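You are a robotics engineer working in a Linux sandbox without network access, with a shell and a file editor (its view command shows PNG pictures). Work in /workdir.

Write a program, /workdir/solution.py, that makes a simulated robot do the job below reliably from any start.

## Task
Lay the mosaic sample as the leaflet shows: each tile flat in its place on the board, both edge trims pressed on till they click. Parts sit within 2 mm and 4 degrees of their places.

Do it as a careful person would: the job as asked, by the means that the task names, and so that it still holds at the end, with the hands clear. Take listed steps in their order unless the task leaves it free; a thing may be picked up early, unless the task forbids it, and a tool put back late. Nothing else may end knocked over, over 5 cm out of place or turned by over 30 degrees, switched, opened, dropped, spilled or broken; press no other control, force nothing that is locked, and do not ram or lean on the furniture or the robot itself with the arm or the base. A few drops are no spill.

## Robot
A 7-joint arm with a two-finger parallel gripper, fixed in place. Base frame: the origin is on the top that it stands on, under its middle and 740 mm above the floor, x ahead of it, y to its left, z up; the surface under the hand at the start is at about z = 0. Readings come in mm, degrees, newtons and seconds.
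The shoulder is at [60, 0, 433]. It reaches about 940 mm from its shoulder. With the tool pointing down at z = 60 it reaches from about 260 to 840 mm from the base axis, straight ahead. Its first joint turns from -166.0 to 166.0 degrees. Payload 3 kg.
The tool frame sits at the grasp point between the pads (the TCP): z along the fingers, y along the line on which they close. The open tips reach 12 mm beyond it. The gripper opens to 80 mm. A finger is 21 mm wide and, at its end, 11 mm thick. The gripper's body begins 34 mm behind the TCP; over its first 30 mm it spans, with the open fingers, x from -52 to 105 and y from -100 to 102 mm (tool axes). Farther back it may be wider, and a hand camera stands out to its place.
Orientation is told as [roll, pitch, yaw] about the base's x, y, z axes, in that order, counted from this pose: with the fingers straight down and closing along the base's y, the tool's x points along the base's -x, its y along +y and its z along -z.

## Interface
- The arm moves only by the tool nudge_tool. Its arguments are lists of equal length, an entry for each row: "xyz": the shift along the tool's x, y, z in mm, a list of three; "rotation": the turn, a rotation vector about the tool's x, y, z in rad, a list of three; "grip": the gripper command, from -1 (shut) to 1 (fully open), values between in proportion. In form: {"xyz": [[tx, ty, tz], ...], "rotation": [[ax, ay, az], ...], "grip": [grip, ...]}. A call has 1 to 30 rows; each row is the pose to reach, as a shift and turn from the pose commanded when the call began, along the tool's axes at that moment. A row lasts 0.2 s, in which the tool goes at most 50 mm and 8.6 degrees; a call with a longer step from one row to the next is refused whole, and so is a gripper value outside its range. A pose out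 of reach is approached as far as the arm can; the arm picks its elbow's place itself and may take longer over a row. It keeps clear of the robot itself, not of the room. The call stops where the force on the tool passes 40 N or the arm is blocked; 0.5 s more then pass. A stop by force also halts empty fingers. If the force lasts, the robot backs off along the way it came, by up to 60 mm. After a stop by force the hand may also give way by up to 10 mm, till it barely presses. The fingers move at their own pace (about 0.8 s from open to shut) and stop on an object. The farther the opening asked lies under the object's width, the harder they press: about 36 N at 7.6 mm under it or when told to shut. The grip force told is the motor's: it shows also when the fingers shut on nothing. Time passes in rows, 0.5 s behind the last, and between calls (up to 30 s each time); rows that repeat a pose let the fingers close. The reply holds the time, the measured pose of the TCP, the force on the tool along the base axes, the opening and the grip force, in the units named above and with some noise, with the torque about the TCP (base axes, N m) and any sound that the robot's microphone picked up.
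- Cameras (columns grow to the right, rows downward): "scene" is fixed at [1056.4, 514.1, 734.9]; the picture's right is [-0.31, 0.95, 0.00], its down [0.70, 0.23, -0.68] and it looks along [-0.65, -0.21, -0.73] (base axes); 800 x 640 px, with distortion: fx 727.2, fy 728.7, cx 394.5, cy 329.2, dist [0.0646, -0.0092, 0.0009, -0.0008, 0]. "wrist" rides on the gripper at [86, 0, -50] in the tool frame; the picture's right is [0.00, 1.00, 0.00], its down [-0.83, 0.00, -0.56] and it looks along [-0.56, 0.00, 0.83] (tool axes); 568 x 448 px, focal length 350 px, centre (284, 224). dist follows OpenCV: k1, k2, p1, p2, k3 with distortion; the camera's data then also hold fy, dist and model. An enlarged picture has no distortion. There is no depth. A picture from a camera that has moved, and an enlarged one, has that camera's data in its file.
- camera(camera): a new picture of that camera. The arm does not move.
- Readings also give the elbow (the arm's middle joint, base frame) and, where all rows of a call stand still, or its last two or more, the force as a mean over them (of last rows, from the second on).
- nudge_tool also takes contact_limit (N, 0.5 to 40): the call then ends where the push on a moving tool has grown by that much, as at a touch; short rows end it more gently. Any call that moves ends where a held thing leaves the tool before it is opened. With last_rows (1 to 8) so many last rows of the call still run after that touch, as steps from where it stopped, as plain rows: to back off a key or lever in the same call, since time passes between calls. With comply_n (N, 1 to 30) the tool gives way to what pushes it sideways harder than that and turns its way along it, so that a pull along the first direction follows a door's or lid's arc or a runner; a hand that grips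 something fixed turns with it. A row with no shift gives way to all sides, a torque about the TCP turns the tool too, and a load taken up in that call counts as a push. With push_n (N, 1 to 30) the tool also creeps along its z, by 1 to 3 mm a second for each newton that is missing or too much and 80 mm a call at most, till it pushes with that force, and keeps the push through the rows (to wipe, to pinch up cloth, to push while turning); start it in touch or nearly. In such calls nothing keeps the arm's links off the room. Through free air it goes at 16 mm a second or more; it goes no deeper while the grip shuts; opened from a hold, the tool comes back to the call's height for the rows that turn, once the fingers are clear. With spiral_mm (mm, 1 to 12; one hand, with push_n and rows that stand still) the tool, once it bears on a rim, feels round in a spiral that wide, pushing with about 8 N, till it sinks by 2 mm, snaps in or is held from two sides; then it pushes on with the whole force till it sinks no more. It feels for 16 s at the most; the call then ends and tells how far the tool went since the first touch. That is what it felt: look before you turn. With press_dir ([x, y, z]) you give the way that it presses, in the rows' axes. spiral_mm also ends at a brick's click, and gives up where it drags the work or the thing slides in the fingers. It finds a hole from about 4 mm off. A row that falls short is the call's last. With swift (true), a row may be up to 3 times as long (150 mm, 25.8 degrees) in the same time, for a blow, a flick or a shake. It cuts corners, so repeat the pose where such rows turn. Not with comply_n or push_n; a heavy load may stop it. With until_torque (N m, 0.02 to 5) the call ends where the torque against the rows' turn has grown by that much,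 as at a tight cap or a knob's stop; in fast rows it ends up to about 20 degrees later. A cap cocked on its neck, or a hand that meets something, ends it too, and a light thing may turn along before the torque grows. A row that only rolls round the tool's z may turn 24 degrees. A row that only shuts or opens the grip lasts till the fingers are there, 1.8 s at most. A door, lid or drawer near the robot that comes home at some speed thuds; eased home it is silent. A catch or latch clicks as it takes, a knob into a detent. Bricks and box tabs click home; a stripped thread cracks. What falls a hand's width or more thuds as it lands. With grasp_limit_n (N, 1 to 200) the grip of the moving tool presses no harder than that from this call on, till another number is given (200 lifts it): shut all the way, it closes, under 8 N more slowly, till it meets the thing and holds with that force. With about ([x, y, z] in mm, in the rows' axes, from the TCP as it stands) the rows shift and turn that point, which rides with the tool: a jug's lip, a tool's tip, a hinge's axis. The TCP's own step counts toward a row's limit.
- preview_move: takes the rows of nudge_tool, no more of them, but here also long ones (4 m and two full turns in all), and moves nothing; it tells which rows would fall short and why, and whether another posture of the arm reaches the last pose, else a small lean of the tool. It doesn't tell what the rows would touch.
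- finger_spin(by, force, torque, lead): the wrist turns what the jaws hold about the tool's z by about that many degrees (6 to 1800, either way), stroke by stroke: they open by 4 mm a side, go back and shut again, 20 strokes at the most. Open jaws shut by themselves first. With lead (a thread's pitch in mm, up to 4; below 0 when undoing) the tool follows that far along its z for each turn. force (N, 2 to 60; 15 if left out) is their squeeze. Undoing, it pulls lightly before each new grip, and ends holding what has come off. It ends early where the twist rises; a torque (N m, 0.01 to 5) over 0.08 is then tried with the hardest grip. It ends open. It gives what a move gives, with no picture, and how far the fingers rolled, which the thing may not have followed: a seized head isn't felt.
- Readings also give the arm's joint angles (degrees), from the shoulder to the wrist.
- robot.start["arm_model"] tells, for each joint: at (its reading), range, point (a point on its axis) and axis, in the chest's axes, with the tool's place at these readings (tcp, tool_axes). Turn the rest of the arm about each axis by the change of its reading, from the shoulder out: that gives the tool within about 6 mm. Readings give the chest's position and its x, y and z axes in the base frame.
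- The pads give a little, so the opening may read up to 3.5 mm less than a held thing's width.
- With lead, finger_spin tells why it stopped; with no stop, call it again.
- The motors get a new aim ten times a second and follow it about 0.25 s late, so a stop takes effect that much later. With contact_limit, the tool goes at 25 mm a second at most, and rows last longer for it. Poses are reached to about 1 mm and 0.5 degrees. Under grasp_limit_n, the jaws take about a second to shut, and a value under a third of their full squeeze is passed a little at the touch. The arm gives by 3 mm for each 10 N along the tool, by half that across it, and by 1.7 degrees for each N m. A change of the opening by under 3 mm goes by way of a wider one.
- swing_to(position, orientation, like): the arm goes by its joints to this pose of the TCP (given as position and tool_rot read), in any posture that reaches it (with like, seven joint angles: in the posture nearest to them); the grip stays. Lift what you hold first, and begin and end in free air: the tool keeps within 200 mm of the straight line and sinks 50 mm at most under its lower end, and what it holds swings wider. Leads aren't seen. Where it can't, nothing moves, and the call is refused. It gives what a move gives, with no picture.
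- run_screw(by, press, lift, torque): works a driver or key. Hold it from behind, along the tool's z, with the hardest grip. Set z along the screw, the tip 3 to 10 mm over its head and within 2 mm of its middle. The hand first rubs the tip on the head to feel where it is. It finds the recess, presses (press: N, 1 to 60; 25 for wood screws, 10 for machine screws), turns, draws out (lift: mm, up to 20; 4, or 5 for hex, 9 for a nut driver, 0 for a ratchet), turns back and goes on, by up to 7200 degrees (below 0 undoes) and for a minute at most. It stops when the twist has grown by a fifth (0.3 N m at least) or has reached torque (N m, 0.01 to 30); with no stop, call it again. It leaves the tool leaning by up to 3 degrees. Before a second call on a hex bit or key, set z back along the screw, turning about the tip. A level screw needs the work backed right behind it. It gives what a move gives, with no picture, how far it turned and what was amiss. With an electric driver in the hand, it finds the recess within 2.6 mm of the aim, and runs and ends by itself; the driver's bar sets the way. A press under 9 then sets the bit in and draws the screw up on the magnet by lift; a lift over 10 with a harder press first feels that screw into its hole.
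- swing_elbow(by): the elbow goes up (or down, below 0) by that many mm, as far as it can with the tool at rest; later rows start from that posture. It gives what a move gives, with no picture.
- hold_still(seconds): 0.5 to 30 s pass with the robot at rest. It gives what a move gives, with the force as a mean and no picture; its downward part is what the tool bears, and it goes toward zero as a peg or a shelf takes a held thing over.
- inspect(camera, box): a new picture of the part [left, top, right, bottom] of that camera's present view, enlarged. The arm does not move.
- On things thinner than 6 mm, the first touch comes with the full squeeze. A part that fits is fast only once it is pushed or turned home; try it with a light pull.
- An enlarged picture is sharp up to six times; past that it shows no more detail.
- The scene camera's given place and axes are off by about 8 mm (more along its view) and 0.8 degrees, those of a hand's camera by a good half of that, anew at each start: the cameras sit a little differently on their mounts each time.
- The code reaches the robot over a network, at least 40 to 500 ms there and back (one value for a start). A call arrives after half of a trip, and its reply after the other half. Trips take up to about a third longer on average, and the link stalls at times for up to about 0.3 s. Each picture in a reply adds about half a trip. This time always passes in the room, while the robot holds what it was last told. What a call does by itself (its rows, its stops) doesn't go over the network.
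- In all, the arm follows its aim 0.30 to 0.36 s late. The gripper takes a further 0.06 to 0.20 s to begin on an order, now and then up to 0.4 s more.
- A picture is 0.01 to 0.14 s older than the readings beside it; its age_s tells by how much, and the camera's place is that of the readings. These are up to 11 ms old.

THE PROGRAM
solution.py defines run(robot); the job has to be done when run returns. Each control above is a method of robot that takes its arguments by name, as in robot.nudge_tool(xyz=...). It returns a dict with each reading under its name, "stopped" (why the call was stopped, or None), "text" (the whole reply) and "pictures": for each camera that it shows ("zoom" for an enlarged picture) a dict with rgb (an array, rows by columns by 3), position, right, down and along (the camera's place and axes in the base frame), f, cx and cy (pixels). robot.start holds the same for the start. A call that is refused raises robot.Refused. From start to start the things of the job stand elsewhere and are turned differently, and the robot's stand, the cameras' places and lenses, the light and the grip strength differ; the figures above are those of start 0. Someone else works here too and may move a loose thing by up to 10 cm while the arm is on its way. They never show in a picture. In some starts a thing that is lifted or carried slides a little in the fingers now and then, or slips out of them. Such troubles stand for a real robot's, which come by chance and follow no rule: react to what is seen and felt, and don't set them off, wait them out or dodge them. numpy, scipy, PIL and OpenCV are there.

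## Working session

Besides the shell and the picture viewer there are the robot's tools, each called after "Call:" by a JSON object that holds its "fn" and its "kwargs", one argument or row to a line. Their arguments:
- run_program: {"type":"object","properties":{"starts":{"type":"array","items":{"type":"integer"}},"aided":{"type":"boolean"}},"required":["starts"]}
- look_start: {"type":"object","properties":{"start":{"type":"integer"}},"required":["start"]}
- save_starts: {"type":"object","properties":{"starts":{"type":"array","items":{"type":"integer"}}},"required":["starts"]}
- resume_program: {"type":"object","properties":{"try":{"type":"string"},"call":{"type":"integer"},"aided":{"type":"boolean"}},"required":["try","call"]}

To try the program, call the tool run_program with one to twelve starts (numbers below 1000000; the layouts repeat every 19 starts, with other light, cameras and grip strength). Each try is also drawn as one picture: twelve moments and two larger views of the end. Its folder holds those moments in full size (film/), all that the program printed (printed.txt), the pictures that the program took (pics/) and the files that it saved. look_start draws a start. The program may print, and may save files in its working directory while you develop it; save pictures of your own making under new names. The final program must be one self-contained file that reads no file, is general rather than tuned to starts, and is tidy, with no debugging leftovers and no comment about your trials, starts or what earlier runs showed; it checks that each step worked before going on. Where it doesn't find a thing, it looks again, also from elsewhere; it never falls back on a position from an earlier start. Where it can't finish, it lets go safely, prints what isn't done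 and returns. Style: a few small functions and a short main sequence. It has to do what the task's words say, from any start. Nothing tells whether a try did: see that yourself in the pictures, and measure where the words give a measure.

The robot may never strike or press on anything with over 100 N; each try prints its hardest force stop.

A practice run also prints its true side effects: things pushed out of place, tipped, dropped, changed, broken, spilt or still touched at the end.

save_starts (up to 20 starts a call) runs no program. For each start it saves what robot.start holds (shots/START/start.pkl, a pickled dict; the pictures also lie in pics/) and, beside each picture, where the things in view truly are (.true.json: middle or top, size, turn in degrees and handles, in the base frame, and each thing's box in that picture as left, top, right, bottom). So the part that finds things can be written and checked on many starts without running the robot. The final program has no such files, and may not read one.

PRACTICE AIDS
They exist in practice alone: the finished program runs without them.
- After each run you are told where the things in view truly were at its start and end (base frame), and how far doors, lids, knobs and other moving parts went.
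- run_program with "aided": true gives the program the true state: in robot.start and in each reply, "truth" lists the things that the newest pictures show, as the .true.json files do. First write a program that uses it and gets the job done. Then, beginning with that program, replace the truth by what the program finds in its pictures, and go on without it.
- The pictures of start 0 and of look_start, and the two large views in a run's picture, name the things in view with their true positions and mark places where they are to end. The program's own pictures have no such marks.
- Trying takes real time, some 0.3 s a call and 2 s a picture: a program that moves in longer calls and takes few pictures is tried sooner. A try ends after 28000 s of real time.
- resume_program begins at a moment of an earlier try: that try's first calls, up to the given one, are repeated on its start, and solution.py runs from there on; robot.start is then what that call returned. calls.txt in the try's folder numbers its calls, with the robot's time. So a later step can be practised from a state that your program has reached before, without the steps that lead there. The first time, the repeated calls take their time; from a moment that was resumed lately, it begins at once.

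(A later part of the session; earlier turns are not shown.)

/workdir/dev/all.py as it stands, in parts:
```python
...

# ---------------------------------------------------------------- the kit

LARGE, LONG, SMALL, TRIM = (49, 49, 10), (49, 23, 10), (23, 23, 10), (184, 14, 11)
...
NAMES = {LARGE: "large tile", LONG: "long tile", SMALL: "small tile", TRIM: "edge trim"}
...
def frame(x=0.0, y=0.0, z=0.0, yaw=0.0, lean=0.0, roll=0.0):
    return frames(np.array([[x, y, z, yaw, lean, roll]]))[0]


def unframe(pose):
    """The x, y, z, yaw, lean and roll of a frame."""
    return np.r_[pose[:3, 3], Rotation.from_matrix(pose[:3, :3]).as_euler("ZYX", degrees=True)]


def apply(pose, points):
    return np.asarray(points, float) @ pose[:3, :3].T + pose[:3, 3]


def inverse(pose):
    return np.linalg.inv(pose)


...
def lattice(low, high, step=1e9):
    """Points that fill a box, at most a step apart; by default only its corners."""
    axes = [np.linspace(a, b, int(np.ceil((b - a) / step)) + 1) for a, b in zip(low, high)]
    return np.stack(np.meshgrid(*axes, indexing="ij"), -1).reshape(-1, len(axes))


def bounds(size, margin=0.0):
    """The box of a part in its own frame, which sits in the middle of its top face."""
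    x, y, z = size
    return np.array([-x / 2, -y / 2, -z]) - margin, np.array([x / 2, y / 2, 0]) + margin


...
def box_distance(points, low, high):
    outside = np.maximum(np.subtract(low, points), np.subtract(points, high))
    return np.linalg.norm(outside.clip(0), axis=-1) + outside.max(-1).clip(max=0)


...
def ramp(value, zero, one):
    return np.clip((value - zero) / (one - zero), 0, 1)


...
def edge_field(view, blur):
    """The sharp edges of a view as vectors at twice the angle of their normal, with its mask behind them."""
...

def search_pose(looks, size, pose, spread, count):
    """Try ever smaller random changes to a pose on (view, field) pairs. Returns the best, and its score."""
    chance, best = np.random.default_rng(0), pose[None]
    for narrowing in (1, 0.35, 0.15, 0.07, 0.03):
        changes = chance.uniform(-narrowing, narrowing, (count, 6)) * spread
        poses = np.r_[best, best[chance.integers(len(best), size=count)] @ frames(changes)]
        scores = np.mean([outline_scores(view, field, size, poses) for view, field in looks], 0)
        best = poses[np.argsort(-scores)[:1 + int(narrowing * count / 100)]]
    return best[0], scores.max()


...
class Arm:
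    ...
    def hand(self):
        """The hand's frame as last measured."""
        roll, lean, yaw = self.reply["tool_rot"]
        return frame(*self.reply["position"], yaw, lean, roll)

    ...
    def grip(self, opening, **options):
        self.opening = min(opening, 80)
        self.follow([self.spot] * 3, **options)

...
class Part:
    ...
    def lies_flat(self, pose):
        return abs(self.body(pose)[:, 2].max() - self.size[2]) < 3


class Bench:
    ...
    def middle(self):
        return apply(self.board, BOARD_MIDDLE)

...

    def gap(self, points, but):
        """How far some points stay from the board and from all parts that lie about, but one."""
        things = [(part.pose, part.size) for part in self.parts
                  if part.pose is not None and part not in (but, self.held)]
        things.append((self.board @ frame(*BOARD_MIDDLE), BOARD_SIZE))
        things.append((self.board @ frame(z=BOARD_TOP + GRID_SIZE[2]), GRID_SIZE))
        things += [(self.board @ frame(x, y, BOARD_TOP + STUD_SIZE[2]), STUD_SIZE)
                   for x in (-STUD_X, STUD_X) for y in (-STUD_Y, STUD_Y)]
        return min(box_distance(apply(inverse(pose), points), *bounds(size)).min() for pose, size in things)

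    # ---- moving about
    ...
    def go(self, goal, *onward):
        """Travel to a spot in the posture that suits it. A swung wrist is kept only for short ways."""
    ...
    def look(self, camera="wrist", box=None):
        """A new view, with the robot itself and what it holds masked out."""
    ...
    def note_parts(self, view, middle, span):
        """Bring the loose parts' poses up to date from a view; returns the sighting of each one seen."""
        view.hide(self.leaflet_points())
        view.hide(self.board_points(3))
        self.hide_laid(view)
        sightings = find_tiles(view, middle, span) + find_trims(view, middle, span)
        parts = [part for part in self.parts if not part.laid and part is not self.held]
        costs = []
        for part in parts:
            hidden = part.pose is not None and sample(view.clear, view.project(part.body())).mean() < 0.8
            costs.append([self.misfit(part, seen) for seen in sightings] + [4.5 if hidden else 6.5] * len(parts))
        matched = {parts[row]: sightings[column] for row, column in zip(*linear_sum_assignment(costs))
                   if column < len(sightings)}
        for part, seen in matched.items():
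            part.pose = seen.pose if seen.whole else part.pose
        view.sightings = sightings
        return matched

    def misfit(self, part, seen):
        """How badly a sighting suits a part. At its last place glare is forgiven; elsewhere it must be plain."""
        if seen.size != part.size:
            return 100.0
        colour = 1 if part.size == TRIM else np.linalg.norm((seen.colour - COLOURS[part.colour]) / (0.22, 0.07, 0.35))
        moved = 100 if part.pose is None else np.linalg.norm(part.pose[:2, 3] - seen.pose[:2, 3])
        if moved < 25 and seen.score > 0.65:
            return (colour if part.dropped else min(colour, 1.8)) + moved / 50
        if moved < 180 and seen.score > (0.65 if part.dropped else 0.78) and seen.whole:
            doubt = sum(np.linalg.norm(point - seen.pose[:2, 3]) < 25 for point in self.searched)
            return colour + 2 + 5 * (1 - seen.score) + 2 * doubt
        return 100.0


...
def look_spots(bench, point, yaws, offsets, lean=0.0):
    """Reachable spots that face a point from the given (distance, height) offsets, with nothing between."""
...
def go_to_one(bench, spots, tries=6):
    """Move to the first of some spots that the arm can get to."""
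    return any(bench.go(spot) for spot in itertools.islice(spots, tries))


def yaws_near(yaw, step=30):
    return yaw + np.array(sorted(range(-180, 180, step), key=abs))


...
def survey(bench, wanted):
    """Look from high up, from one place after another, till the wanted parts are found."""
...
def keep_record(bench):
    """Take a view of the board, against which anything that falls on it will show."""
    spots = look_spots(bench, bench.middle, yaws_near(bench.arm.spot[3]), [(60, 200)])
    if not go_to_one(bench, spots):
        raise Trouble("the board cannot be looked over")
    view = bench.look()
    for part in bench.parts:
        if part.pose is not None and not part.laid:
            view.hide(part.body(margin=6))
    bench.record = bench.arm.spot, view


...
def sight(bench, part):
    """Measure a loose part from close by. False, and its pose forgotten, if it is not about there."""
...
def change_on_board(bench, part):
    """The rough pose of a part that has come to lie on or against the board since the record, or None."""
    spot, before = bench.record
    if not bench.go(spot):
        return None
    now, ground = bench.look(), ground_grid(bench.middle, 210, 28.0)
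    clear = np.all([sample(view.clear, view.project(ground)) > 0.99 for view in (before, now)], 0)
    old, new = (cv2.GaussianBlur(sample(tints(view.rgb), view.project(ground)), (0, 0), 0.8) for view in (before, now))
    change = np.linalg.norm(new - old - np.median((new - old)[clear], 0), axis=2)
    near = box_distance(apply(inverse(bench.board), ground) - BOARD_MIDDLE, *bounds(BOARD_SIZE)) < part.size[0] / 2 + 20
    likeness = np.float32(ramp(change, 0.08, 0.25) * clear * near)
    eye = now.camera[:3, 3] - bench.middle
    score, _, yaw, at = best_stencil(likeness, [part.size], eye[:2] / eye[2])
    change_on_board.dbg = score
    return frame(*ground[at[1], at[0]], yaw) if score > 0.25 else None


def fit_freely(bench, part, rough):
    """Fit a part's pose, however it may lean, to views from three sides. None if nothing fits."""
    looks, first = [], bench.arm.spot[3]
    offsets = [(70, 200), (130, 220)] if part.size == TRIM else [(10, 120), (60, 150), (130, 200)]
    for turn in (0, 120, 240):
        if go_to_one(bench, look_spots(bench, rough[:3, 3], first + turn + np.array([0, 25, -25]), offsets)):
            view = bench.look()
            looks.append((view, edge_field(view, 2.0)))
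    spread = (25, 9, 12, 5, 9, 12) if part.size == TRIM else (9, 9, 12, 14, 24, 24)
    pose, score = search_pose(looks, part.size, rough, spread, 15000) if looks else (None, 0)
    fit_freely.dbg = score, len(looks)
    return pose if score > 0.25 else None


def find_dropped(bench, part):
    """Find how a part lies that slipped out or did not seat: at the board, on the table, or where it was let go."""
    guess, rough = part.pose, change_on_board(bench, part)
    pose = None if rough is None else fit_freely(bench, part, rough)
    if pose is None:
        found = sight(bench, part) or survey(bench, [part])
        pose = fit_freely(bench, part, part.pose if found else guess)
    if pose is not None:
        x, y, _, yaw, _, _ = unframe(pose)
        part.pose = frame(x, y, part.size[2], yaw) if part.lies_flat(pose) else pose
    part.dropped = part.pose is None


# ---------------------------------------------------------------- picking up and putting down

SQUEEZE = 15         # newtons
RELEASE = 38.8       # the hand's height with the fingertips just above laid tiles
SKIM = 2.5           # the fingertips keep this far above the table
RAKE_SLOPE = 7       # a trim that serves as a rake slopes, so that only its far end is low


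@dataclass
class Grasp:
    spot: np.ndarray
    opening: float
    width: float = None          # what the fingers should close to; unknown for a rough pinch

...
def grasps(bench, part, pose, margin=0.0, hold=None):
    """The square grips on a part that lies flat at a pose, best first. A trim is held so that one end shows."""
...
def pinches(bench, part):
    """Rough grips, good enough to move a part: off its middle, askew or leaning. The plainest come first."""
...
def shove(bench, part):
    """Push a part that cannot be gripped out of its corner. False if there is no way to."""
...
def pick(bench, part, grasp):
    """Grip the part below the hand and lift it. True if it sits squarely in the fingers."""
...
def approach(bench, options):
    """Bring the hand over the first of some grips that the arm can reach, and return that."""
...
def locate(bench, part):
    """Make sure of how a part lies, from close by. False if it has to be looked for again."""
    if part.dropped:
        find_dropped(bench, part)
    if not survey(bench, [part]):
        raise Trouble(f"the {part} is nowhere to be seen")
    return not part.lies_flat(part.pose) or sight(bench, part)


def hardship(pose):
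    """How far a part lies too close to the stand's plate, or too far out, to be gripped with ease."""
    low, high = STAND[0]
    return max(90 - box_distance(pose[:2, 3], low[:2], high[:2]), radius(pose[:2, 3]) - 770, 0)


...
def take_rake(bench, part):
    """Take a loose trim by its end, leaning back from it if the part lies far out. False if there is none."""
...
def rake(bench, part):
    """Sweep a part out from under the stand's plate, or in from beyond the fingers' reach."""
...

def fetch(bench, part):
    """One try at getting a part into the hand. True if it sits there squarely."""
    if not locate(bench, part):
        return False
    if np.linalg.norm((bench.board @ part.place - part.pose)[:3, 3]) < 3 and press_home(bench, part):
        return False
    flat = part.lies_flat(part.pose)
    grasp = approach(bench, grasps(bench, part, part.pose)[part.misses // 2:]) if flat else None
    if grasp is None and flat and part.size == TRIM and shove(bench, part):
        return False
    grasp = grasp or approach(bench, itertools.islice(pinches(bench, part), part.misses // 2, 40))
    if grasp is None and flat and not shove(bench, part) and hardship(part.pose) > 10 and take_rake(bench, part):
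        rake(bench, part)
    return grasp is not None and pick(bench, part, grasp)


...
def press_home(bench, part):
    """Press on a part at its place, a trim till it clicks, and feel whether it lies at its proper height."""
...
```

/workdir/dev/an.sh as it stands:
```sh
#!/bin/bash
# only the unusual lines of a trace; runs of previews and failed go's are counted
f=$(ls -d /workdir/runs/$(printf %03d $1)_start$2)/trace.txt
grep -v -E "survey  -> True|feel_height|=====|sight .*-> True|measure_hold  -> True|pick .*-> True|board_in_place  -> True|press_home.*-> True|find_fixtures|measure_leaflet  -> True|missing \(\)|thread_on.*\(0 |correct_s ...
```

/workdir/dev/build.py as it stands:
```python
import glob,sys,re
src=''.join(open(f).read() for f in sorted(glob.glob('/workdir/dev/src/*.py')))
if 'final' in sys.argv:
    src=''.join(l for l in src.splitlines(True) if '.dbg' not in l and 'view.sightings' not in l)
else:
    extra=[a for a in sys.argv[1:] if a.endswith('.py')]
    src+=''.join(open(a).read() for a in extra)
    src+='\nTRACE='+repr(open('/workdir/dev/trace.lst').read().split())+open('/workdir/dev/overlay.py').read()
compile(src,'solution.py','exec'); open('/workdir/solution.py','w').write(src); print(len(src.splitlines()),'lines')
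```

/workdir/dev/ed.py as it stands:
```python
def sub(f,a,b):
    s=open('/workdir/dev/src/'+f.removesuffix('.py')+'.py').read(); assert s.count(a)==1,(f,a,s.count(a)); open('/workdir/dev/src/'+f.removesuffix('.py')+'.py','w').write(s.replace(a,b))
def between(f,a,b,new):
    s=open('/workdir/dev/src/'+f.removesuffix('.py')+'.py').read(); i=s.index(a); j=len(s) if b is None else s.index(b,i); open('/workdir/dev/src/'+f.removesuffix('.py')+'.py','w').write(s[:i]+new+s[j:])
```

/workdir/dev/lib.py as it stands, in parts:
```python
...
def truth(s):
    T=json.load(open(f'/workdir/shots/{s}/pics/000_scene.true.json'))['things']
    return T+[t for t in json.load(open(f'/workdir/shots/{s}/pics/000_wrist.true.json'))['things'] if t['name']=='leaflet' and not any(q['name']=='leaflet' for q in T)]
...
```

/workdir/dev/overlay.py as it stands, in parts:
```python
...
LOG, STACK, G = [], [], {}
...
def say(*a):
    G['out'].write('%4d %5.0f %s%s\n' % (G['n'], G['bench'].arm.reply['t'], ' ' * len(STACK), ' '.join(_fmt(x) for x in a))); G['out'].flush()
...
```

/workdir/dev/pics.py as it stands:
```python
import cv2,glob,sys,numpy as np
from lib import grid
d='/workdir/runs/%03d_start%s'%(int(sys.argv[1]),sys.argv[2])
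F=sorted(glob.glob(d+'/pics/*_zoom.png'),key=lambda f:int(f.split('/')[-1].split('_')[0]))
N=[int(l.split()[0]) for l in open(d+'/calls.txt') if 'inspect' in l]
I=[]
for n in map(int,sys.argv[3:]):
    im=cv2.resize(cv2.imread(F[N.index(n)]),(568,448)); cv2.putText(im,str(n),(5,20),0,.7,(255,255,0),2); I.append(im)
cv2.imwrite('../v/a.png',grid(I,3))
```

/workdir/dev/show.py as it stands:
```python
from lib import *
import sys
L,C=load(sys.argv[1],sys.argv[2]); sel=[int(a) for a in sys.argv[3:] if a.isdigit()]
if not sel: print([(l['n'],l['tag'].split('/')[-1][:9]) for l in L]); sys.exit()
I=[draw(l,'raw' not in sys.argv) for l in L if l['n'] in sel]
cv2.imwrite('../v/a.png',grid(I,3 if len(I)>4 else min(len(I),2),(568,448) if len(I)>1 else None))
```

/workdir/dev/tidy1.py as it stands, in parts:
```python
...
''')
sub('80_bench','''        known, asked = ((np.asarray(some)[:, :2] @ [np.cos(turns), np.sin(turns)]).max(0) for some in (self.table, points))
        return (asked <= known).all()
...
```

```bash
cd /workdir/runs; grep -h -E " (fit_freely|change_on_board) " 0[23]*/trace.txt | sed -E 's/ +/ /g' | cut -c1-150 | awk '{ $1="";$2=""; print }' | tail -70
```

```text
  fit_freely blue long tile [581.7 -33.2 28. 102. 0. 0. ] -> None (0.14 3) [4.7]
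  fit_freely blue long tile [603.9 -20.6 10. 126.1 0. 0. ] -> [604.1 -20.7 10.2 126.4 -0.8 0.7] (0.62 3) [4.9]
  change_on_board gold edge trim -> [440.7 17.8 28. 1. 0. 0. ] 0.54
  fit_freely gold edge trim [440.7 17.8 28. 1. 0. 0. ] -> [449.5 11.2 30.7 -0.8 -1.5 -1.5] (0.51 3) [5.2]
  change_on_board blue small tile -> [337.2 -7.7 28. 72. 0. 0. ] 0.29
  fit_freely blue small tile [337.2 -7.7 28. 72. 0. 0. ] -> [337.9 6.5 17.9 89.1 -6.7 10.2] (0.35 3) [5.2]
  change_on_board blue small tile -> [338.7 -1.7 28. 6. 0. 0. ] 0.30
  fit_freely blue small tile [338.7 -1.7 28. 6. 0. 0. ] -> [338. 7.5 18.5 -3.9 12.9 -9.5] (0.40 3) [4.3]
  change_on_board blue small tile -> [337.2 -16.7 28. 24. 0. 0. ] 0.50
  fit_freely blue small tile [337.2 -16.7 28. 24. 0. 0. ] -> [338.7 -14.8 19.7 3.5 24.7 5.8] (0.27 3) [6.3]
  change_on_board blue small tile -> [335.7 -10.7 28. 60. 0. 0. ] 0.45
  fit_freely blue small tile [335.7 -10.7 28. 60. 0. 0. ] -> [337. 2.8 19. 80.8 -19.3 -28.1] (0.25 3) [5.8]
  change_on_board blue small tile -> [337.2 10.3 28. 6. 0. 0. ] 0.36
  fit_freely blue small tile [337.2 10.3 28. 6. 0. 0. ] -> [337.7 7.8 19.1 -5.3 14.4 -13.4] (0.40 3) [5.4]
  change_on_board blue small tile -> [337.2 -16.7 28. 18. 0. 0. ] 0.55
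  fit_freely blue small tile [337.2 -16.7 28. 18. 0. 0. ] -> [339.2 -13.2 21.1 -1.1 30.1 -3.2] (0.27 3) [5.1]
  change_on_board blue small tile -> [338.7 -16.7 28. 24. 0. 0. ] 0.56
  fit_freely blue small tile [338.7 -16.7 28. 24. 0. 0. ] -> [338.2 -15.4 18.8 3.4 18. 4.9] (0.27 3) [5.0]
  change_on_board blue small tile -> [337.2 -16.7 28. 9. 0. 0. ] 0.49
  fit_freely blue small tile [337.2 -16.7 28. 9. 0. 0. ] -> [338.2 -15.1 19.1 2.3 18.5 3.8] (0.27 3) [5.2]
  change_on_board blue small tile -> None 0.24
  change_on_board blue small tile -> [338.7 -13.7 28. 24. 0. 0. ] 0.60
  fit_freely blue small tile [338.7 -13.7 28. 24. 0. 0. ] -> [338.2 -14.9 19.1 3.8 20. 6.5] (0.26 3) [5.2]
  change_on_board blue small tile -> [337.2 -15.2 28. 9. 0. 0. ] 0.58
  fit_freely blue small tile [337.2 -15.2 28. 9. 0. 0. ] -> [339.1 -12.7 21.3 -7.1 30.1 -14.9] (0.27 3) [4.9]
  change_on_board blue small tile -> None 0.21
  change_on_board grey long tile -> [465.4 322.4 28. 42. 0. 0. ] 0.79
  fit_freely grey long tile [465.4 322.4 28. 42. 0. 0. ] -> [469.9 327.1 28.3 38.9 -5.3 0.2] (0.51 3)
  change_on_board gold edge trim -> [450.4 322.4 28. 42. 0. 0. ] 0.51
  fit_freely gold edge trim [450.4 322.4 28. 42. 0. 0. ] -> [452.4 324.4 37. 40.7 0.3 1.5] (0.46 3)
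  change_on_board white long tile -> None 0.23
  fit_freely white long tile [161.2 150.7 10. 21. 0. 0. ] -> [158.4 149.6 10. 21.2 1.1 -1.4] (0.62 1)
  change_on_board white long tile -> [431.2 150.7 28. 132. 0. 0. ] 0.31
  fit_freely white long tile [431.2 150.7 28. 132. 0. 0. ] -> [440.5 160.2 26.3 135.1 -0.4 -2.1] (0.53 3)
  change_on_board white long tile -> None 0.25
  fit_freely white long tile [161.2 152.2 10. 21. 0. 0. ] -> [155.6 145.5 1.2 18.7 7.7 -9.6] (0.57 1)
  change_on_board white long tile -> [507.7 221.2 28. 123. 0. 0. ] 0.33
  fit_freely white long tile [507.7 221.2 28. 123. 0. 0. ] -> [513.7 233.8 26.1 135.2 -0.6 -1.7] (0.49 3)
  change_on_board white large tile -> [ 555.7 -239.2 28. 6. 0. 0. ] 0.59
  fit_freely white large tile [ 555.7 -239.2 28. 6. 0. 0. ] -> [ 557.6 -242.8 28.5 7.5 -0. -5.8] (0.64 3)
  change_on_board white large tile -> [ 188.6 -409.6 28. 60. 0. 0. ] 0.54
  fit_freely white large tile [ 188.6 -409.6 28. 60. 0. 0. ] -> [ 203.9 -406.9 15.1 53.3 1.5 -12.9] (0.26 3)
  change_on_board gold edge trim -> None 0.14
  fit_freely gold edge trim [740.1 51.2 11. 119.8 0. 0. ] -> [740.9 49.7 10.2 120.2 0.3 -5.7] (0.42 3)
  change_on_board white long tile -> [318.4 -3.5 28. 126. 0. 0. ] 0.26
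  fit_freely white long tile [318.4 -3.5 28. 126. 0. 0. ] -> None (0.22 3)
  change_on_board gold edge trim -> [ 694. -357.9 28. 2. 0. 0. ] 0.26
  fit_freely gold edge trim [ 694. -357.9 28. 2. 0. 0. ] -> [ 712.3 -349.6 25.4 -2.8 -12.2 5.9] (0.32 2)
  change_on_board teal long tile -> [ 616. -311.4 28. 66. 0. 0. ] 0.43
  fit_freely teal long tile [ 616. -311.4 28. 66. 0. 0. ] -> None (0.22 3)
  fit_freely teal long tile [ 353.7 -339.1 10. 74.1 0. 0. ] -> [ 353.7 -339.7 9.2 74.4 -0.7 0.8] (0.60 3) [36.9]
  change_on_board gold edge trim -> None 0.05
  fit_freely gold edge trim [ 717.4 -306.6 11. -178.5 0. 0. ] -> [ 718.1 -306.5 10.1 -178.7 0. -3.9] (0.47 3)
  change_on_board blue large tile -> None 0.11
  fit_freely blue large tile [ 874. -381.9 10. 81. 0. 0. ] -> [ 881.6 -390.8 -2.4 81.5 2. -2.7] (0.62 1)
  change_on_board blue large tile -> None 0.16
  fit_freely blue large tile [ 873.7 -381.7 10. 81. 0. 0. ] -> [ 875.5 -382.4 8.7 80.3 0.9 1.3] (0.66 1)
  change_on_board white long tile -> None 0.08
  fit_freely white long tile [698.4 312.4 10. 90. 0. 0. ] -> [695.3 308.2 10.3 90.3 -0.6 -0.2] (0.59 3)
  change_on_board gold edge trim -> [ 485.2 -298.1 28. 4. 0. 0. ] 0.54
  fit_freely gold edge trim [ 485.2 -298.1 28. 4. 0. 0. ] -> [ 480.7 -296.3 31.7 3.9 0. 4.7] (0.46 3)
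  change_on_board white large tile -> None 0.13
  fit_freely white large tile [ 348.9 -250.5 10. 61.9 0. 0. ] -> [ 348.9 -251.1 9.5 61.6 -0.7 0.1] (0.62 3)
  change_on_board white large tile -> None 0.11
  fit_freely white large tile [ 349. -249.8 10. 63.8 0. 0. ] -> [ 348.8 -250.2 9.6 63.8 -0.2 0.2] (0.62 3)
  change_on_board grey long tile -> None 0.18
  fit_freely grey long tile [ 696.9 -230.4 10. 36. 0. 0. ] -> [ 696.7 -230.9 9.6 37.4 -0.7 -0.6] (0.54 3)
  change_on_board gold edge trim -> [ 615.9 -188.4 28. 9. 0. 0. ] 0.51
  fit_freely gold edge trim [ 615.9 -188.4 28. 9. 0. 0. ] -> None (0.18 3)
  fit_freely gold edge trim [ 631.3 -150.6 11. -174.7 0. 0. ] -> [ 630.7 -150.9 10.3 -174.8 0.1 -2.3] (0.48 3)
```

```bash
cd /workdir/dev; nproc; free -m | head -2; cat x_only.py x_off.py mv.py; python3 mv.py 2>&1 | tail -30 | cut -c1-160
```

```text
2
               total        used        free      shared  buff/cache   available
Mem:            3987         407        3513          13         339        3580

_lay0 = lay
def lay(bench, part):
    if part.size != TRIM and (part.pose is None or box_distance(part.pose[:2, 3], STAND[0][0][:2], STAND[0][1][:2]) < 28 or part is bench.parts[0]):
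        _lay0(bench, part)
def check_work(bench): raise Trouble('dev end')
_rake0 = rake
def rake(bench, part):
    bench.look(); bench.look('scene')
    _f = Arm.follow
    def follow(self, path, **k):
        r = _f(self, path, **k)
        if k.get('contact_limit') and self.spot[2] < 60: bench.look(); bench.look('scene')
        return r
    Arm.follow = follow
    try: _rake0(bench, part)
    finally: Arm.follow = _f

_carry0 = carry; _RNG = np.random.default_rng(); _SEEN = set()
def carry(bench, part):
    spot = _carry0(bench, part)
    if spot is not None and part.size != TRIM and id(part) not in _SEEN:
        _SEEN.add(id(part)); d = np.r_[apply(frame(yaw=_RNG.uniform(0, 360)), (_RNG.uniform(1.2, 2.6), 0, 0)), _RNG.normal(), 0]
        say('OFFSET', apply(frame(yaw=-unframe(bench.board)[3]), d[:3])[:2], d[3]); spot = spot + d
    return spot
from lib import *
import sys
n=0
for d in sorted(glob.glob('/workdir/runs/*/log.pkl')):
    run=d.split('/')[-2]
    if int(run[:3])<int(sys.argv[1]): continue
    try: L,C=pickle.load(open(d,'rb'))
    except Exception as e: continue
    if not any(l.get('truth') for l in L): continue
    n+=1
    init=[(t['name'],np.array(t['centre'])) for t in truth(int(run.split('start')[1])%19)]; known=list(init); out=[]
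    for l in L:
        for t in l.get('truth') or []:
            c=np.array(t['centre'])
            if (c[2]<7 or 'board' in t['name']) and not any(k==t['name'] and np.linalg.norm(c-q)<15 for k,q in known) and 'leaf' not in t['name']:
                known.append((t['name'],c))
                mine=any(cc[0]<=l['n'] and np.linalg.norm(np.array(cc[2]['position'][:2])-c[:2])<(110 if 'trim' in t['name'] else 50) and (any(w in cc[1] for w in('set_down','shove')) or cc[2]['gripper_width']<3 and cc[0]>l['n']-25) for cc in C)
                now=[np.array(q['centre']) for q in l['truth']]
                old=min([q for k,q in init if k==t['name'] and not any(np.linalg.norm(q-m)<10 for m in now)],key=lambda q:np.linalg.norm(q-c),default=c*0)
                if not mine and np.linalg.norm(old-c)<115: out.append('%s n%d %s->%s d%.0f r%.0f'%(t['name'][:6],l['n'],old[:2].round(),c[:2].round(),np.linalg.norm(old-c),radius(c)))
    if out: print(run,out[:3])
print(n)
Traceback (most recent call last):
  File "/workdir/dev/mv.py", line 6, in <module>
    if int(run[:3])<int(sys.argv[1]): continue
                        ~~~~~~~~^^^
IndexError: list index out of range
```

```bash
cd /workdir/dev; cat > ch1.py <<'E'
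from ed import *
sub('80_bench','''    def gap(self, points, but):
        """How far some points stay from the board and from all parts that lie about, but one."""
''','''    def gap(self, points, but):
        """How far a set of points (or each of many sets) stays from the board and from all lying parts but one."""
''')
sub('80_bench','''        return min(box_distance(apply(inverse(pose), points), *bounds(size)).min() for pose, size in things)
''','''        return np.min([box_distance(apply(inverse(pose), points), *bounds(size)).min(-1) for pose, size in things], 0)
''')
sub('80_bench','''            part.pose = seen.pose if seen.whole else part.pose
''','''            part.pose = seen.pose if seen.whole or part.dropped else part.pose
''')
sub('80_bench','''        if moved < 180 and seen.score > (0.65 if part.dropped else 0.78) and seen.whole:
            doubt = sum(np.linalg.norm(point - seen.pose[:2, 3]) < 25 for point in self.searched)
            return colour + 2 + 5 * (1 - seen.score) + 2 * doubt
''','''        plain = seen.whole or part.dropped and self.gap(seen.pose[None, :3, 3], part) > 4
        if moved < 180 and seen.score > (0.65 if part.dropped else 0.78) and plain:
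            doubt = sum(np.linalg.norm(point - seen.pose[:2, 3]) < 25 for point in self.searched)
            return colour + 2 + 5 * (1 - seen.score) + 2 * doubt + (not seen.whole) / 2
''')
sub('55_outline','''def search_pose(looks, size, pose, spread, count):
''','''def search_pose(looks, size, pose, spread, count, penalty=lambda poses: 0):
''')
sub('55_outline','''for view, field in looks], 0)
''','''for view, field in looks], 0) - penalty(poses)
''')
sub('85_look','''    spots = look_spots(bench, bench.middle, yaws_near(bench.arm.spot[3]), [(60, 200)])
''','''    bench.arm.opening = 80
    spots = look_spots(bench, bench.middle, yaws_near(bench.arm.spot[3]), [(60, 200)])
''')
sub('85_look','''    spot, before = bench.record
''','''    bench.arm.opening, (spot, before) = 80, bench.record
''')
between('85_look','def fit_freely',None,'''def fit_freely(bench, part, rough):
    """Fit a part's pose, however it may lean, to views from three sides. Returns it and its score."""
    looks, first = [], bench.arm.spot[3]
    offsets = [(70, 200), (130, 220)] if part.size == TRIM else [(10, 120), (60, 150), (130, 200)]
    for turn in (0, 120, 240):
        if go_to_one(bench, look_spots(bench, rough[:3, 3], first + turn + np.array([0, 25, -25]), offsets)):
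            view = bench.look()
            looks.append((view, edge_field(view, 2.0)))
    low, high = bounds(part.size)
    core = lattice(low + (5, 5, 0), high - 5, 30)

    def sunk(poses):
        points = core @ poses[:, :3, :3].transpose(0, 2, 1) + poses[:, None, :3, 3]
        return 0.3 * ramp(np.minimum(bench.gap(points, part), points[..., 2].min(1)), -2.5, -5)

    spread = (25, 9, 12, 5, 9, 12) if part.size == TRIM else (9, 9, 12, 14, 24, 24)
    return search_pose(looks, part.size, rough, spread, 15000, sunk) if looks else (rough, 0)


def landing_places(bench, part):
    """Where a part may lie that slipped out or did not seat: at the board, on the table, or where it was let go."""
    guess = part.pose
    yield change_on_board(bench, part)
    found = guess is not None and sight(bench, part) or survey(bench, [part])
    yield part.pose if found else guess


def find_dropped(bench, part):
    """Find how a lost part lies, going on to the next likely place while the fit is doubtful."""
    part.dropped, best, pose = True, 0.25, None
    for rough in landing_places(bench, part):
        fitted, score = (None, 0) if rough is None else fit_freely(bench, part, rough)
        if score > best:
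            best, pose = score, fitted
        if best > 0.42:
            break
    if pose is not None:
        x, y, _, yaw, _, _ = unframe(pose)
        part.pose = frame(x, y, part.size[2], yaw) if part.lies_flat(pose) else pose
    part.dropped = part.pose is None
''')
sub('90_job','''    if part.dropped:
        find_dropped(bench, part)
    if not survey(bench, [part]):
        raise''','''    for _ in range(2):
        if part.dropped or not survey(bench, [part]):
            find_dropped(bench, part)
    if part.pose is None:
        raise''')
between('90_job','def fetch(','# ------','''def swap_trims(bench, part):
    """The trims are alike, so one that lies better may take the turn of the other. False if there is none."""
    for twin in bench.parts:
        if (twin.size == part.size == TRIM and twin is not part and not twin.laid and not twin.dropped
                and twin.pose is not None and twin.lies_flat(twin.pose) and grasps(bench, twin, twin.pose)):
            part.pose, twin.pose = twin.pose, part.pose
            return True
    return False


def free_up(bench, part):
    """No grip suits a part: push or rake it to a better place or, if it does not lie flat, look at it anew."""
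    if not part.lies_flat(part.pose):
        part.dropped = True
    elif not shove(bench, part) and hardship(part.pose) > 10 and take_rake(bench, part):
        rake(bench, part)


def fetch(bench, part):
    """One try at getting a part into the hand. True if it sits there squarely."""
    if not locate(bench, part):
        return False
    if np.linalg.norm((bench.board @ part.place - part.pose)[:3, 3]) < 3 and press_home(bench, part):
        return False
    flat = part.lies_flat(part.pose)
    grasp = approach(bench, grasps(bench, part, part.pose)[part.misses // 2:]) if flat else None
    if grasp is None and flat and part.size == TRIM and (swap_trims(bench, part) or shove(bench, part)):
        return False
    grasp = grasp or approach(bench, itertools.islice(pinches(bench, part), part.misses // 2, 40))
    if grasp is None:
        free_up(bench, part)
    return grasp is not None and pick(bench, part, grasp)


''')
E
python3 ch1.py; sed -i 's/fit_freely change_on_board/fit_freely change_on_board swap_trims free_up/' trace.lst
cat > x_drop.py <<'E'

_carry0 = carry; _RNG = np.random.default_rng(); _DROPPED = []
def carry(bench, part):
    if _DROPPED.count(id(part)) or _RNG.random() > DROP_P: return _carry0(bench, part)
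    _f = Arm.follow
    def follow(self, path, **k):
        d = [np.linalg.norm(s[:2] - bench.middle[:2]) for s in path]
        if d[-1] > 130 or len(path) < 3 or bench.held is None: return _f(self, path, **k)
        fine = [s for a, b in itertools.pairwise([self.spot] + list(path)) for s in np.linspace(a, b, 5)[1:]]
        ok = [i for i, s in enumerate(fine) if np.linalg.norm(s[:2] - bench.middle[:2]) < 190]
        i = ok[_RNG.integers(len(ok))]; Arm.follow = _f; _DROPPED.append(id(part))
        _f(self, list(path[:i // 4]) + [fine[i]] * 2); self.grip(self.width + 12); self.grip(0)
        say('FORCED DROP', part, unframe(inverse(bench.board) @ self.hand @ bench.in_hand)[:4]); return False
    Arm.follow = follow
    try: return _carry0(bench, part)
    finally: Arm.follow = _f
DROP_P = 0.6
_fd = find_dropped
def find_dropped(bench, part):
    _fd(bench, part)
    T = [t for t in G.get('truth') or [] if t['name'].split()[0] == NAMES[part.size].split()[0]]
    if part.pose is not None and T:
        c = apply(part.pose, (0, 0, -part.size[2] / 2)); t = min(T, key=lambda t: np.linalg.norm(t['centre'] - c))
        find_dropped.dbg = 'err', c - t['centre'], 'true on board', apply(inverse(bench.board), t['centre'])
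E
python3 build.py; python3 - <<'E'
from lib import *
print(truth(3)[1])
E
```

```text
1734 lines
{'name': 'large mosaic tile', 'centre': [474.0, 528.0, 5.0], 'size': [49.0, 49.0, 10.0], 'yaw': -2.0, 'tilt': 0, 'foot_top_z': [0.0, 10.0], 'box': [570, 349, 615, 389]}
```

Call:
{"fn": "run_program", "kwargs": {
  "starts": [106,108,109],
  "aided": true
}}

```text
start 106: the program ran to its end; ended at 1218 s after 858 calls; force stops 0; side effects: none; picture: runs/039_start106/film.png
truly, at the start (base frame, mm): sample board middle [530.0, -226.0, 11.0], turned 9.0 degrees; large mosaic tile middle [682.0, -15.0, 5.0], turned -159.0 degrees; long mosaic tile middle [212.0, -70.0, 5.0], turned 42.0 degrees; small mosaic tile middle [804.0, -298.0, 5.0], turned -5.0 degrees; long mosaic tile middle [242.0, -181.0, 5.0], turned 100.0 degrees; long mosaic tile middle [838.0, -151.0, 5.0], turned 2.0 degrees; large mosaic tile middle [532.0, -351.0, 5.0], turned -4.0 degrees; long mosaic tile middle [366.0, -259.0, 5.0], turned -6.0 degrees; small mosaic tile middle [311.0, -232.0, 5.0], turned 164.0 degrees; small mosaic tile middle [731.0, -118.0, 5.0], turned 174.0 degrees; long mosaic tile middle [784.0, -243.0, 5.0], turned 131.0 degrees; edge trim middle [482.0, -98.0, 6.0], turned 2.0 degrees; edge trim middle [505.0, -32.0, 6.0], turned -171.0 degrees; leaflet middle [497.0, 139.0, 133.0], turned -1.0 degrees
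truly, at the end (base frame, mm): sample board middle [530.0, -226.0, 11.0], turned 9.0 degrees; large mosaic tile middle [476.0, -221.0, 21.0], turned -171.0 degrees; long mosaic tile middle [482.0, -260.0, 21.0], turned 9.0 degrees; small mosaic tile middle [513.0, -203.0, 21.0], turned -82.0 degrees; long mosaic tile middle [519.0, -241.0, 21.0], turned 99.0 degrees; long mosaic tile middle [551.0, -197.0, 21.0], turned -172.0 degrees; large mosaic tile middle [557.0, -235.0, 21.0], turned -81.0 degrees; long mosaic tile middle [592.0, -203.0, 21.0], turned 99.0 degrees; small mosaic tile middle [598.0, -242.0, 21.0], turned -171.0 degrees; small mosaic tile middle [616.0, -187.0, 21.0], turned 99.0 degrees; long mosaic tile middle [621.0, -225.0, 21.0], turned 99.0 degrees; edge trim middle [549.0, -272.0, 22.0], turned 8.0 degrees; edge trim middle [535.0, -177.0, 22.0], turned -171.0 degrees; leaflet middle [497.0, 139.0, 133.0], turned -1.0 degrees
All tiles and both trims are laid.
calls 858 pics 84 real 622 cpu 19 mem 191

start 108: the program ran to its end; ended at 1300 s after 786 calls; force stops 0; side effects: none; picture: runs/039_start108/film.png
truly, at the start (base frame, mm): sample board middle [367.0, 313.0, 11.0], turned -1.0 degrees; large mosaic tile middle [159.0, 302.0, 5.0], turned 134.0 degrees; long mosaic tile middle [749.0, 358.0, 5.0], turned 81.0 degrees; small mosaic tile middle [75.0, 356.0, 5.0], turned 12.0 degrees; long mosaic tile middle [552.0, 320.0, 5.0], turned 13.0 degrees; long mosaic tile middle [53.0, 276.0, 5.0], turned -74.0 degrees; large mosaic tile middle [730.0, 231.0, 5.0], turned 167.0 degrees; long mosaic tile middle [553.0, 246.0, 5.0], turned 156.0 degrees; small mosaic tile middle [575.0, 103.0,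 5.0], turned -93.0 degrees; small mosaic tile middle [209.0, 376.0, 5.0], turned -81.0 degrees; long mosaic tile middle [260.0, 204.0, 5.0], turned 42.0 degrees; edge trim middle [430.0, 178.0, 6.0], turned -9.0 degrees; edge trim middle [381.0, 103.0, 6.0], turned 175.0 degrees; leaflet middle [390.0, -44.0, 133.0], turned 176.0 degrees
truly, at the end (base frame, mm): sample board middle [367.0, 313.0, 11.0], turned -1.0 degrees; large mosaic tile middle [315.0, 328.0, 21.0], turned 88.0 degrees; long mosaic tile middle [313.0, 288.0, 21.0], turned 179.0 degrees; small mosaic tile middle [353.0, 340.0, 21.0], turned -1.0 degrees; long mosaic tile middle [353.0, 301.0, 21.0], turned -91.0 degrees; long mosaic tile middle [393.0, 339.0, 21.0], turned -2.0 degrees; large mosaic tile middle [392.0, 300.0, 21.0], turned -2.0 degrees; long mosaic tile middle [431.0, 325.0, 21.0], turned -92.0 degrees; small mosaic tile middle [430.0, 286.0, 21.0], turned -1.0 degrees; small mosaic tile middle [458.0, 337.0, 21.0], turned -91.0 degrees; long mosaic tile middle [457.0, 298.0, 21.0], turned -92.0 degrees; edge trim middle [378.0, 265.0, 22.0], turned -1.0 degrees; edge trim middle [380.0, 361.0, 22.0], turned 179.0 degrees; leaflet middle [390.0, -44.0, 133.0], turned 176.0 degrees
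All tiles and both trims are laid.
calls 786 pics 93 real 638 cpu 26 mem 210

start 109: the program ran to its end; ended at 1131 s after 782 calls; force stops 0; side effects: none; picture: runs/039_start109/film.png
truly, at the start (base frame, mm): sample board middle [85.0, -414.0, 11.0], turned -42.0 degrees; large mosaic tile middle [452.0, -619.0, 5.0], turned -43.0 degrees; long mosaic tile middle [52.0, -557.0, 5.0], turned 153.0 degrees; small mosaic tile middle [167.0, -349.0, 5.0], turned 161.0 degrees; long mosaic tile middle [-177.0, -220.0, 5.0], turned -123.0 degrees; long mosaic tile middle [347.0, -599.0, 5.0], turned -24.0 degrees; large mosaic tile middle [250.0, -373.0, 5.0], turned 173.0 degrees; long mosaic tile middle [-46.0, -333.0, 5.0], turned -122.0 degrees; small mosaic tile middle [256.0, -466.0, 5.0], turned -161.0 degrees; small mosaic tile middle [416.0, -697.0, 5.0], turned 115.0 degrees; long mosaic tile middle [210.0, -549.0, 5.0], turned 94.0 degrees; edge trim middle [101.0, -221.0, 6.0], turned -44.0 degrees; edge trim middle [385.0, -481.0, 6.0], turned -52.0 degrees; leaflet middle [434.0, -209.0, 133.0], turned -53.0 degrees
truly, at the end (base frame, mm): sample board middle [85.0, -415.0, 11.0], turned -42.0 degrees; large mosaic tile middle [55.0, -369.0, 21.0], turned 48.0 degrees; long mosaic tile middle [28.0, -398.0, 21.0], turned 138.0 degrees; small mosaic tile middle [92.0, -386.0, 21.0], turned 138.0 degrees; long mosaic tile middle [66.0, -415.0, 21.0], turned -132.0 degrees; long mosaic tile middle [121.0, -413.0, 21.0], turned -42.0 degrees; large mosaic tile middle [94.0, -441.0, 21.0], turned 138.0 degrees; long mosaic tile middle [141.0, -448.0, 21.0], turned -132.0 degrees; small mosaic tile middle [115.0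, -477.0, 21.0], turned -132.0 degrees; small mosaic tile middle [169.0, -456.0, 21.0], turned 48.0 degrees; long mosaic tile middle [142.0, -485.0, 21.0], turned 47.0 degrees; edge trim middle [61.0, -458.0, 22.0], turned 138.0 degrees; edge trim middle [126.0, -387.0, 22.0], turned -42.0 degrees; leaflet middle [434.0, -209.0, 133.0], turned -53.0 degrees
All tiles and both trims are laid.
calls 782 pics 94 real 597 cpu 32 mem 211
```

```bash
cd /workdir/dev; for s in 106 108 109; do echo "== $s"; ./an.sh 39 $s 150 "thread_on" | head -24; done; sed -n 1,60p ../runs/039_start106/trace.txt | cut -c1-170 | grep -n "preview" | head -8
```

```text
== 106
 30 38 measure_board 1 -> True ([-0.1 -2.05 -0.83 -0.34 -1.17 -4.15 0.48 -0.24 0.36] 0.98 8 4) 
   (45 previews, 45 body ; 9 go failed 147 202 go [214.15 -71.88 40.42 146.62 -12. ] -> False )
 153 214 pick white long tile G[211.5 -70.2 17.4 146.6 -20. ] o67.28320352552232 -> False 
 158 224 set_down -> None 
   (2 previews, 0 body joint 5, 6 ; 0 go failed)
 307 437 pick black small tile G[ 803.7 -298.6 17.4 171.5 20. ] o32.91706013930628 -> False 
 312 446 set_down -> None 
 405 577 pick grey long tile G[ 837.6 -151. 16.4 182.4 12. ] o37.0 -> False 
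 410 586 set_down -> None 
 505 715 pick black long tile G[ 365. -259.1 15.5 -6. 0. ] o37 -> False 
 687 957 sight gold edge trim -> False 
 694 966 swap_trims gold edge trim -> False 
 700 980 shove gold edge trim -> True 
== 108
 30 41 measure_board 1 -> True ([-1.16 1.48 0.17 -3.32 -1.12 -8.08 -0.29 -0.42 -0.45] 0.89 8 4) 
 59 103 pick white long tile G[748.9 358.2 16.4 171.2 12. ] o63.00000000000001 -> False 
 71 121 pick white long tile G[787.2 280.7 16.4 173.8 12. ] o63.00000000000001 -> False 
 76 131 set_down -> None 
 256 399 STOP place/carry/go the held thing left the tool (729.30 232.10 57.60) (0.50 0.30 -0.30) 13.70
   (0 previews, 0 body ; 1 go failed 256 400 go [392.15 299.67 58. -1.27 0. ] -> False )
 261 407 change_on_board white large tile -> None 0.12 
 283 444 sight white large tile -> False 
 299 475 fit_freely white large tile [736. 232.9 10. 69. 0. 0. ] -> ([731.5 232.4 9.6 70.1 0.2 0.3] 0.62) [4.4]
 299 475 find_dropped white large tile -> None [8.4]
 367 611 pick grey long tile G[ 53.1 275.6 14.5 276.1 0. ] o42.033671826955626 -> False 
 372 621 set_down -> None 
 573 946 swap_trims gold edge trim -> True 
 623 1024 swap_trims gold edge trim -> False 
 629 1038 shove gold edge trim -> True 
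== 109
 31 41 measure_board 1 -> True ([-0.15 -0.52 0.08 -2.49 0.27 2.33 0.01 -0.12 0.23] 0.99 8 4) 
 56 74 STOP place/carry/go the held thing left the tool (28.50 -397.50 56.80) (-0.10 -0.20 0.80) 0.10
   (0 previews, 0 body ; 1 go failed 56 77 go [ 28.02 -397.96 58. -42.32 0. ] -> False )
 61 84 change_on_board white long tile -> [ 5.6 -466.4 28. 129. 0. 0. ] 0.72 
 71 99 fit_freely white long tile [ 5.6 -466.4 28. 129. 0. 0. ] -> ([ 5.3 -480.8 12.8 108.9 11.1 18.9] 0.28) [4.1]
 87 125 fit_freely white long tile [ 4.1 -482.3 10. 98.9 0. 0. ] -> ([ 4.1 -482.6 9.6 99.1 -0.3 -0.8] 0.59) 
 87 125 find_dropped white long tile -> None [9.1]
 281 389 STOP pick the held thing left the tool (250.10 -373.30 58.00) (0.40 -0.40 -0.40) 19.10
 286 401 change_on_board white large tile -> None 0.12 
 302 423 fit_freely white large tile [ 250.5 -372.2 10. -4.8 0. 0. ] -> ([ 250.4 -372.4 9.8 -4.7 0.1 -0.2] 0.59) [5.3]
 302 423 find_dropped white large tile -> None [6.6]
 512 719 pick teal small tile G[ 416.3 -696.1 16.4 114.6 12. ] o37.0 -> False 
   (0 previews, 0 body ; 1 go failed 514 721 go [ 396.29 -616.15 58. 116.16 12. ] -> False )
 519 732 set_down -> None 
8:  51    70  preview row 7, 8, 9 (row 7: the arm would meet the robot's body; short by 25.0 mm and 0.0 degrees; no clear posture re
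9:  52    70  preview row 8, 9, 10, 11 (row 8: the arm would meet the robot's body; short by 7.0 mm and 0.0 degrees; no clear postur
10:  53    70  preview row 19, 20, 21 (row 19: the arm would meet the robot's body; short by 9.0 mm and 0.0 degrees; no clear posture
11:  54    70  preview row 22, 23, 24, 25, 26 (row 22: the arm would meet the robot's body; short by 4.0 mm and 0.0 degrees; no clear
12:  55    70  preview row 20, 21, 22 (row 20: the arm would meet the robot's body; short by 17.0 mm and 0.0 degrees; no clear postur
14:  65    96  preview row 2, 3, 4, 5, 6 (row 2: the arm would meet the robot's body; short by 16.0 mm and 4.0 degrees; another postu
15:  66    96  preview row 3, 4, 5, 6, 7, 8 (row 3: the arm would meet the robot's body; short by 15.0 mm and 4.0 degrees; another po
16:  67    96  preview row 12, 13, 14 (row 12: the arm would meet the robot's body; short by 10.0 mm and 1.0 degrees; another posture
```

```bash
cd /workdir; cat > solution.py <<'E'
def run(robot):
    print(robot.start.get("stopped"), robot.start.get("position"), robot.start.get("contact_force"))
E
sed -n 56,165p runs/038_start106/calls.txt | awk '{d=$2-p; p=$2; if($4!="preview_move") printf "%s:%s:%.1f ", $1,substr($4,1,1),d}'; cd dev; python3 show.py 39 108 263 266 270 274 278 282 2>&1 | tail -5; grep -n inspect ../runs/039_start108/calls.txt | awk '$2>405 && $2<450' | tr '\n' ' '
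```

```text
57:n:1.6 58:s:1.3 59:s:4.4 61:n:5.2 62:n:4.6 63:s:2.7 64:s:4.4 71:n:1.3 72:s:1.1 73:s:4.4 75:n:5.2 76:n:4.2 77:s:2.7 78:s:4.5 90:n:1.2 91:s:1.1 92:s:4.4 94:n:1.6 95:s:1.2 96:s:4.3 103:n:1.9 104:s:1.1 105:s:4.3 107:n:5.2 108:n:4.4 109:s:2.7 110:s:4.4 117:n:1.9 118:s:1.1 119:s:4.4 121:n:5.2 122:n:4.7 123:s:2.6 124:s:4.4 131:n:1.3 132:s:1.0 133:s:4.4 135:n:2.0 136:s:1.1 137:s:4.5 149:n:2.3 150:n:1.4 151:n:2.6 152:n:2.4 153:n:1.7 155:n:2.6 156:n:3.6 157:n:1.6 158:n:1.6 160:n:2.2 161:s:1.2 162:s:4.4 164:n:4.6 165:i:0.1 261:261 407.1 s inspect 264:264 410.4 s inspect 269:269 418.4 s inspect 274:274 425.6 s inspect 280:280 439.9 s inspect 283:283 444.1 s inspect 
```

Call:
{"fn": "resume_program", "kwargs": {
  "try": "038_start106",
  "call": 163
}}

```text
start 106: the program ran to its end; ended at 230 s after 0 calls; force stops 0; side effects: none; picture: runs/040_start106/film.png
truly, at the start (base frame, mm): sample board middle [530.0, -226.0, 11.0], turned 9.0 degrees; large mosaic tile middle [682.0, -15.0, 5.0], turned -159.0 degrees; long mosaic tile middle [212.0, -70.0, 5.0], turned 42.0 degrees; small mosaic tile middle [804.0, -298.0, 5.0], turned -5.0 degrees; long mosaic tile middle [242.0, -181.0, 5.0], turned 100.0 degrees; long mosaic tile middle [838.0, -151.0, 5.0], turned 2.0 degrees; large mosaic tile middle [532.0, -351.0, 5.0], turned -4.0 degrees; long mosaic tile middle [366.0, -259.0, 5.0], turned -6.0 degrees; small mosaic tile middle [311.0, -232.0, 5.0], turned 164.0 degrees; small mosaic tile middle [731.0, -118.0, 5.0], turned 174.0 degrees; long mosaic tile middle [784.0, -243.0, 5.0], turned 131.0 degrees; edge trim middle [482.0, -98.0, 6.0], turned 2.0 degrees; edge trim middle [505.0, -32.0, 6.0], turned -171.0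 degrees; leaflet middle [497.0, 139.0, 133.0], turned -1.0 degrees
truly, at the end (base frame, mm): sample board middle [530.0, -226.0, 11.0], turned 9.0 degrees; large mosaic tile middle [682.0, -15.0, 5.0], turned -159.0 degrees; long mosaic tile middle [352.0, -170.0, 5.0], turned -1.0 degrees; small mosaic tile middle [804.0, -298.0, 5.0], turned -5.0 degrees; long mosaic tile middle [242.0, -181.0, 5.0], turned 100.0 degrees; long mosaic tile middle [838.0, -151.0, 5.0], turned 2.0 degrees; large mosaic tile middle [532.0, -351.0, 5.0], turned -4.0 degrees; long mosaic tile middle [366.0, -259.0, 5.0], turned -6.0 degrees; small mosaic tile middle [311.0, -232.0, 5.0], turned 164.0 degrees; small mosaic tile middle [731.0, -118.0, 5.0], turned 174.0 degrees; long mosaic tile middle [784.0, -243.0, 5.0], turned 131.0 degrees; edge trim middle [482.0, -98.0, 6.0], turned 2.0 degrees; edge trim middle [505.0, -32.0, 6.0], turned -171.0 degrees; leaflet middle [497.0, 139.0, 133.0], turned -1.0 degrees
None [453.8, -71.5, 89.5] [-0.7, -0.6, -0.6]
```

```bash
cd /workdir; awk '{d=$2-p; p=$2; if(NR>=200 && NR<=300 && $4!="preview_move") printf "%s:%s:%.1f ", $1,substr($4,1,1),d}' runs/038_start106/calls.txt; echo; echo; awk '{d=$2-p; p=$2; if(NR>=695 && NR<=800 && $4!="preview_move") printf "%s:%s:%.1f ", $1,substr($4,1,1),d}' runs/038_start106/calls.txt; cd dev; python3 pics.py 38 106 219 223 253 256 259 263
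```

```text
201:n:4.6 202:i:0.2 204:n:2.5 205:n:1.4 206:n:2.7 207:n:1.2 208:n:1.2 209:n:1.2 210:n:1.2 211:n:1.2 212:n:1.2 213:n:1.5 214:n:2.2 215:i:0.1 216:n:1.7 218:n:2.9 219:i:0.1 220:n:1.3 221:n:1.2 222:n:2.2 223:n:1.2 224:n:1.2 225:n:1.2 226:n:1.3 227:n:1.2 228:n:1.6 229:n:1.2 230:n:3.8 232:n:1.6 233:n:1.4 234:n:1.2 235:n:2.7 236:n:1.3 237:n:5.2 238:n:4.6 239:n:1.2 240:n:1.2 241:n:2.4 242:n:1.3 243:n:5.2 244:n:4.6 245:n:1.2 246:n:1.2 247:n:2.1 248:n:1.2 249:n:1.2 251:n:4.7 252:i:0.1 254:n:2.0 255:i:0.1 257:n:4.6 258:i:0.1 260:n:5.2 261:n:3.4 262:i:0.1 264:n:5.4 265:n:3.0 266:n:1.4 267:n:2.6 268:n:2.4 269:n:1.7 271:n:2.7 272:n:3.8 273:n:1.5 274:n:1.6 276:n:3.8 277:i:0.1 279:n:1.8 280:n:1.5 281:n:2.6 282:n:1.2 283:n:1.2 284:n:1.2 285:n:2.4 286:i:0.1 287:n:1.8 289:n:4.8 290:i:0.1 291:n:1.4 292:n:2.2 293:n:1.2 294:n:1.2 295:n:1.3 296:n:1.2 297:n:1.2 298:n:1.2 299:n:1.2 300:n:1.2 

695:n:1.2 696:n:1.2 697:n:1.3 698:n:1.2 699:n:1.2 700:n:1.2 701:n:1.2 702:n:1.2 703:n:1.7 704:n:1.3 705:n:1.2 706:n:1.2 707:n:2.2 708:n:1.2 709:n:2.4 710:n:1.2 711:n:2.2 713:n:1.8 714:n:1.4 715:n:1.3 716:n:2.8 717:n:1.2 718:n:1.6 719:n:3.3 720:n:1.2 721:n:2.0 722:n:3.3 723:n:1.2 724:n:1.2 726:n:2.8 727:i:0.1 729:n:3.2 730:i:0.2 732:n:3.5 733:i:0.1 735:n:3.9 736:i:0.1 737:i:0.5 739:n:2.6 740:i:0.1 742:n:5.2 743:n:1.4 744:n:2.2 745:n:3.3 746:n:1.6 748:n:4.2 749:i:0.2 751:n:2.2 752:n:1.4 753:n:2.7 754:n:1.2 755:n:1.2 756:n:1.2 757:n:1.2 758:n:1.2 759:n:1.3 760:n:2.4 761:i:0.1 762:n:1.7 764:n:2.1 765:i:0.1 766:n:1.3 767:n:1.2 768:n:2.0 769:n:1.3 770:n:1.2 771:n:2.4 772:n:1.2 773:n:1.6 774:n:1.2 775:n:2.2 777:n:1.9 778:n:1.4 779:n:1.2 780:n:3.9 781:n:1.2 782:n:1.6 783:n:3.1 784:n:1.2 785:n:2.1 786:n:2.9 787:n:1.3 788:n:1.2 790:n:2.8 791:i:0.1 792:i:0.2 793:n:1.3 795:n:2.5 796:n:1.4 797:n:1.2 798:n:3.2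 799:n:1.3 800:n:1.2 Traceback (most recent call last):
  File "/workdir/dev/pics.py", line 8, in <module>
    im=cv2.resize(cv2.imread(F[N.index(n)]),(568,448)); cv2.putText(im,str(n),(5,20),0,.7,(255,255,0),2); I.append(im)
                               ~~~~~~~^^^
ValueError: 223 is not in list
```

```bash
cd /workdir/dev; python3 pics.py 38 106 215 219 252 255 258 262; cat > ../solution.py <<'E'
def run(robot):
    print(robot.start.get("text")[:420])
E
```

```text
(no output)
```

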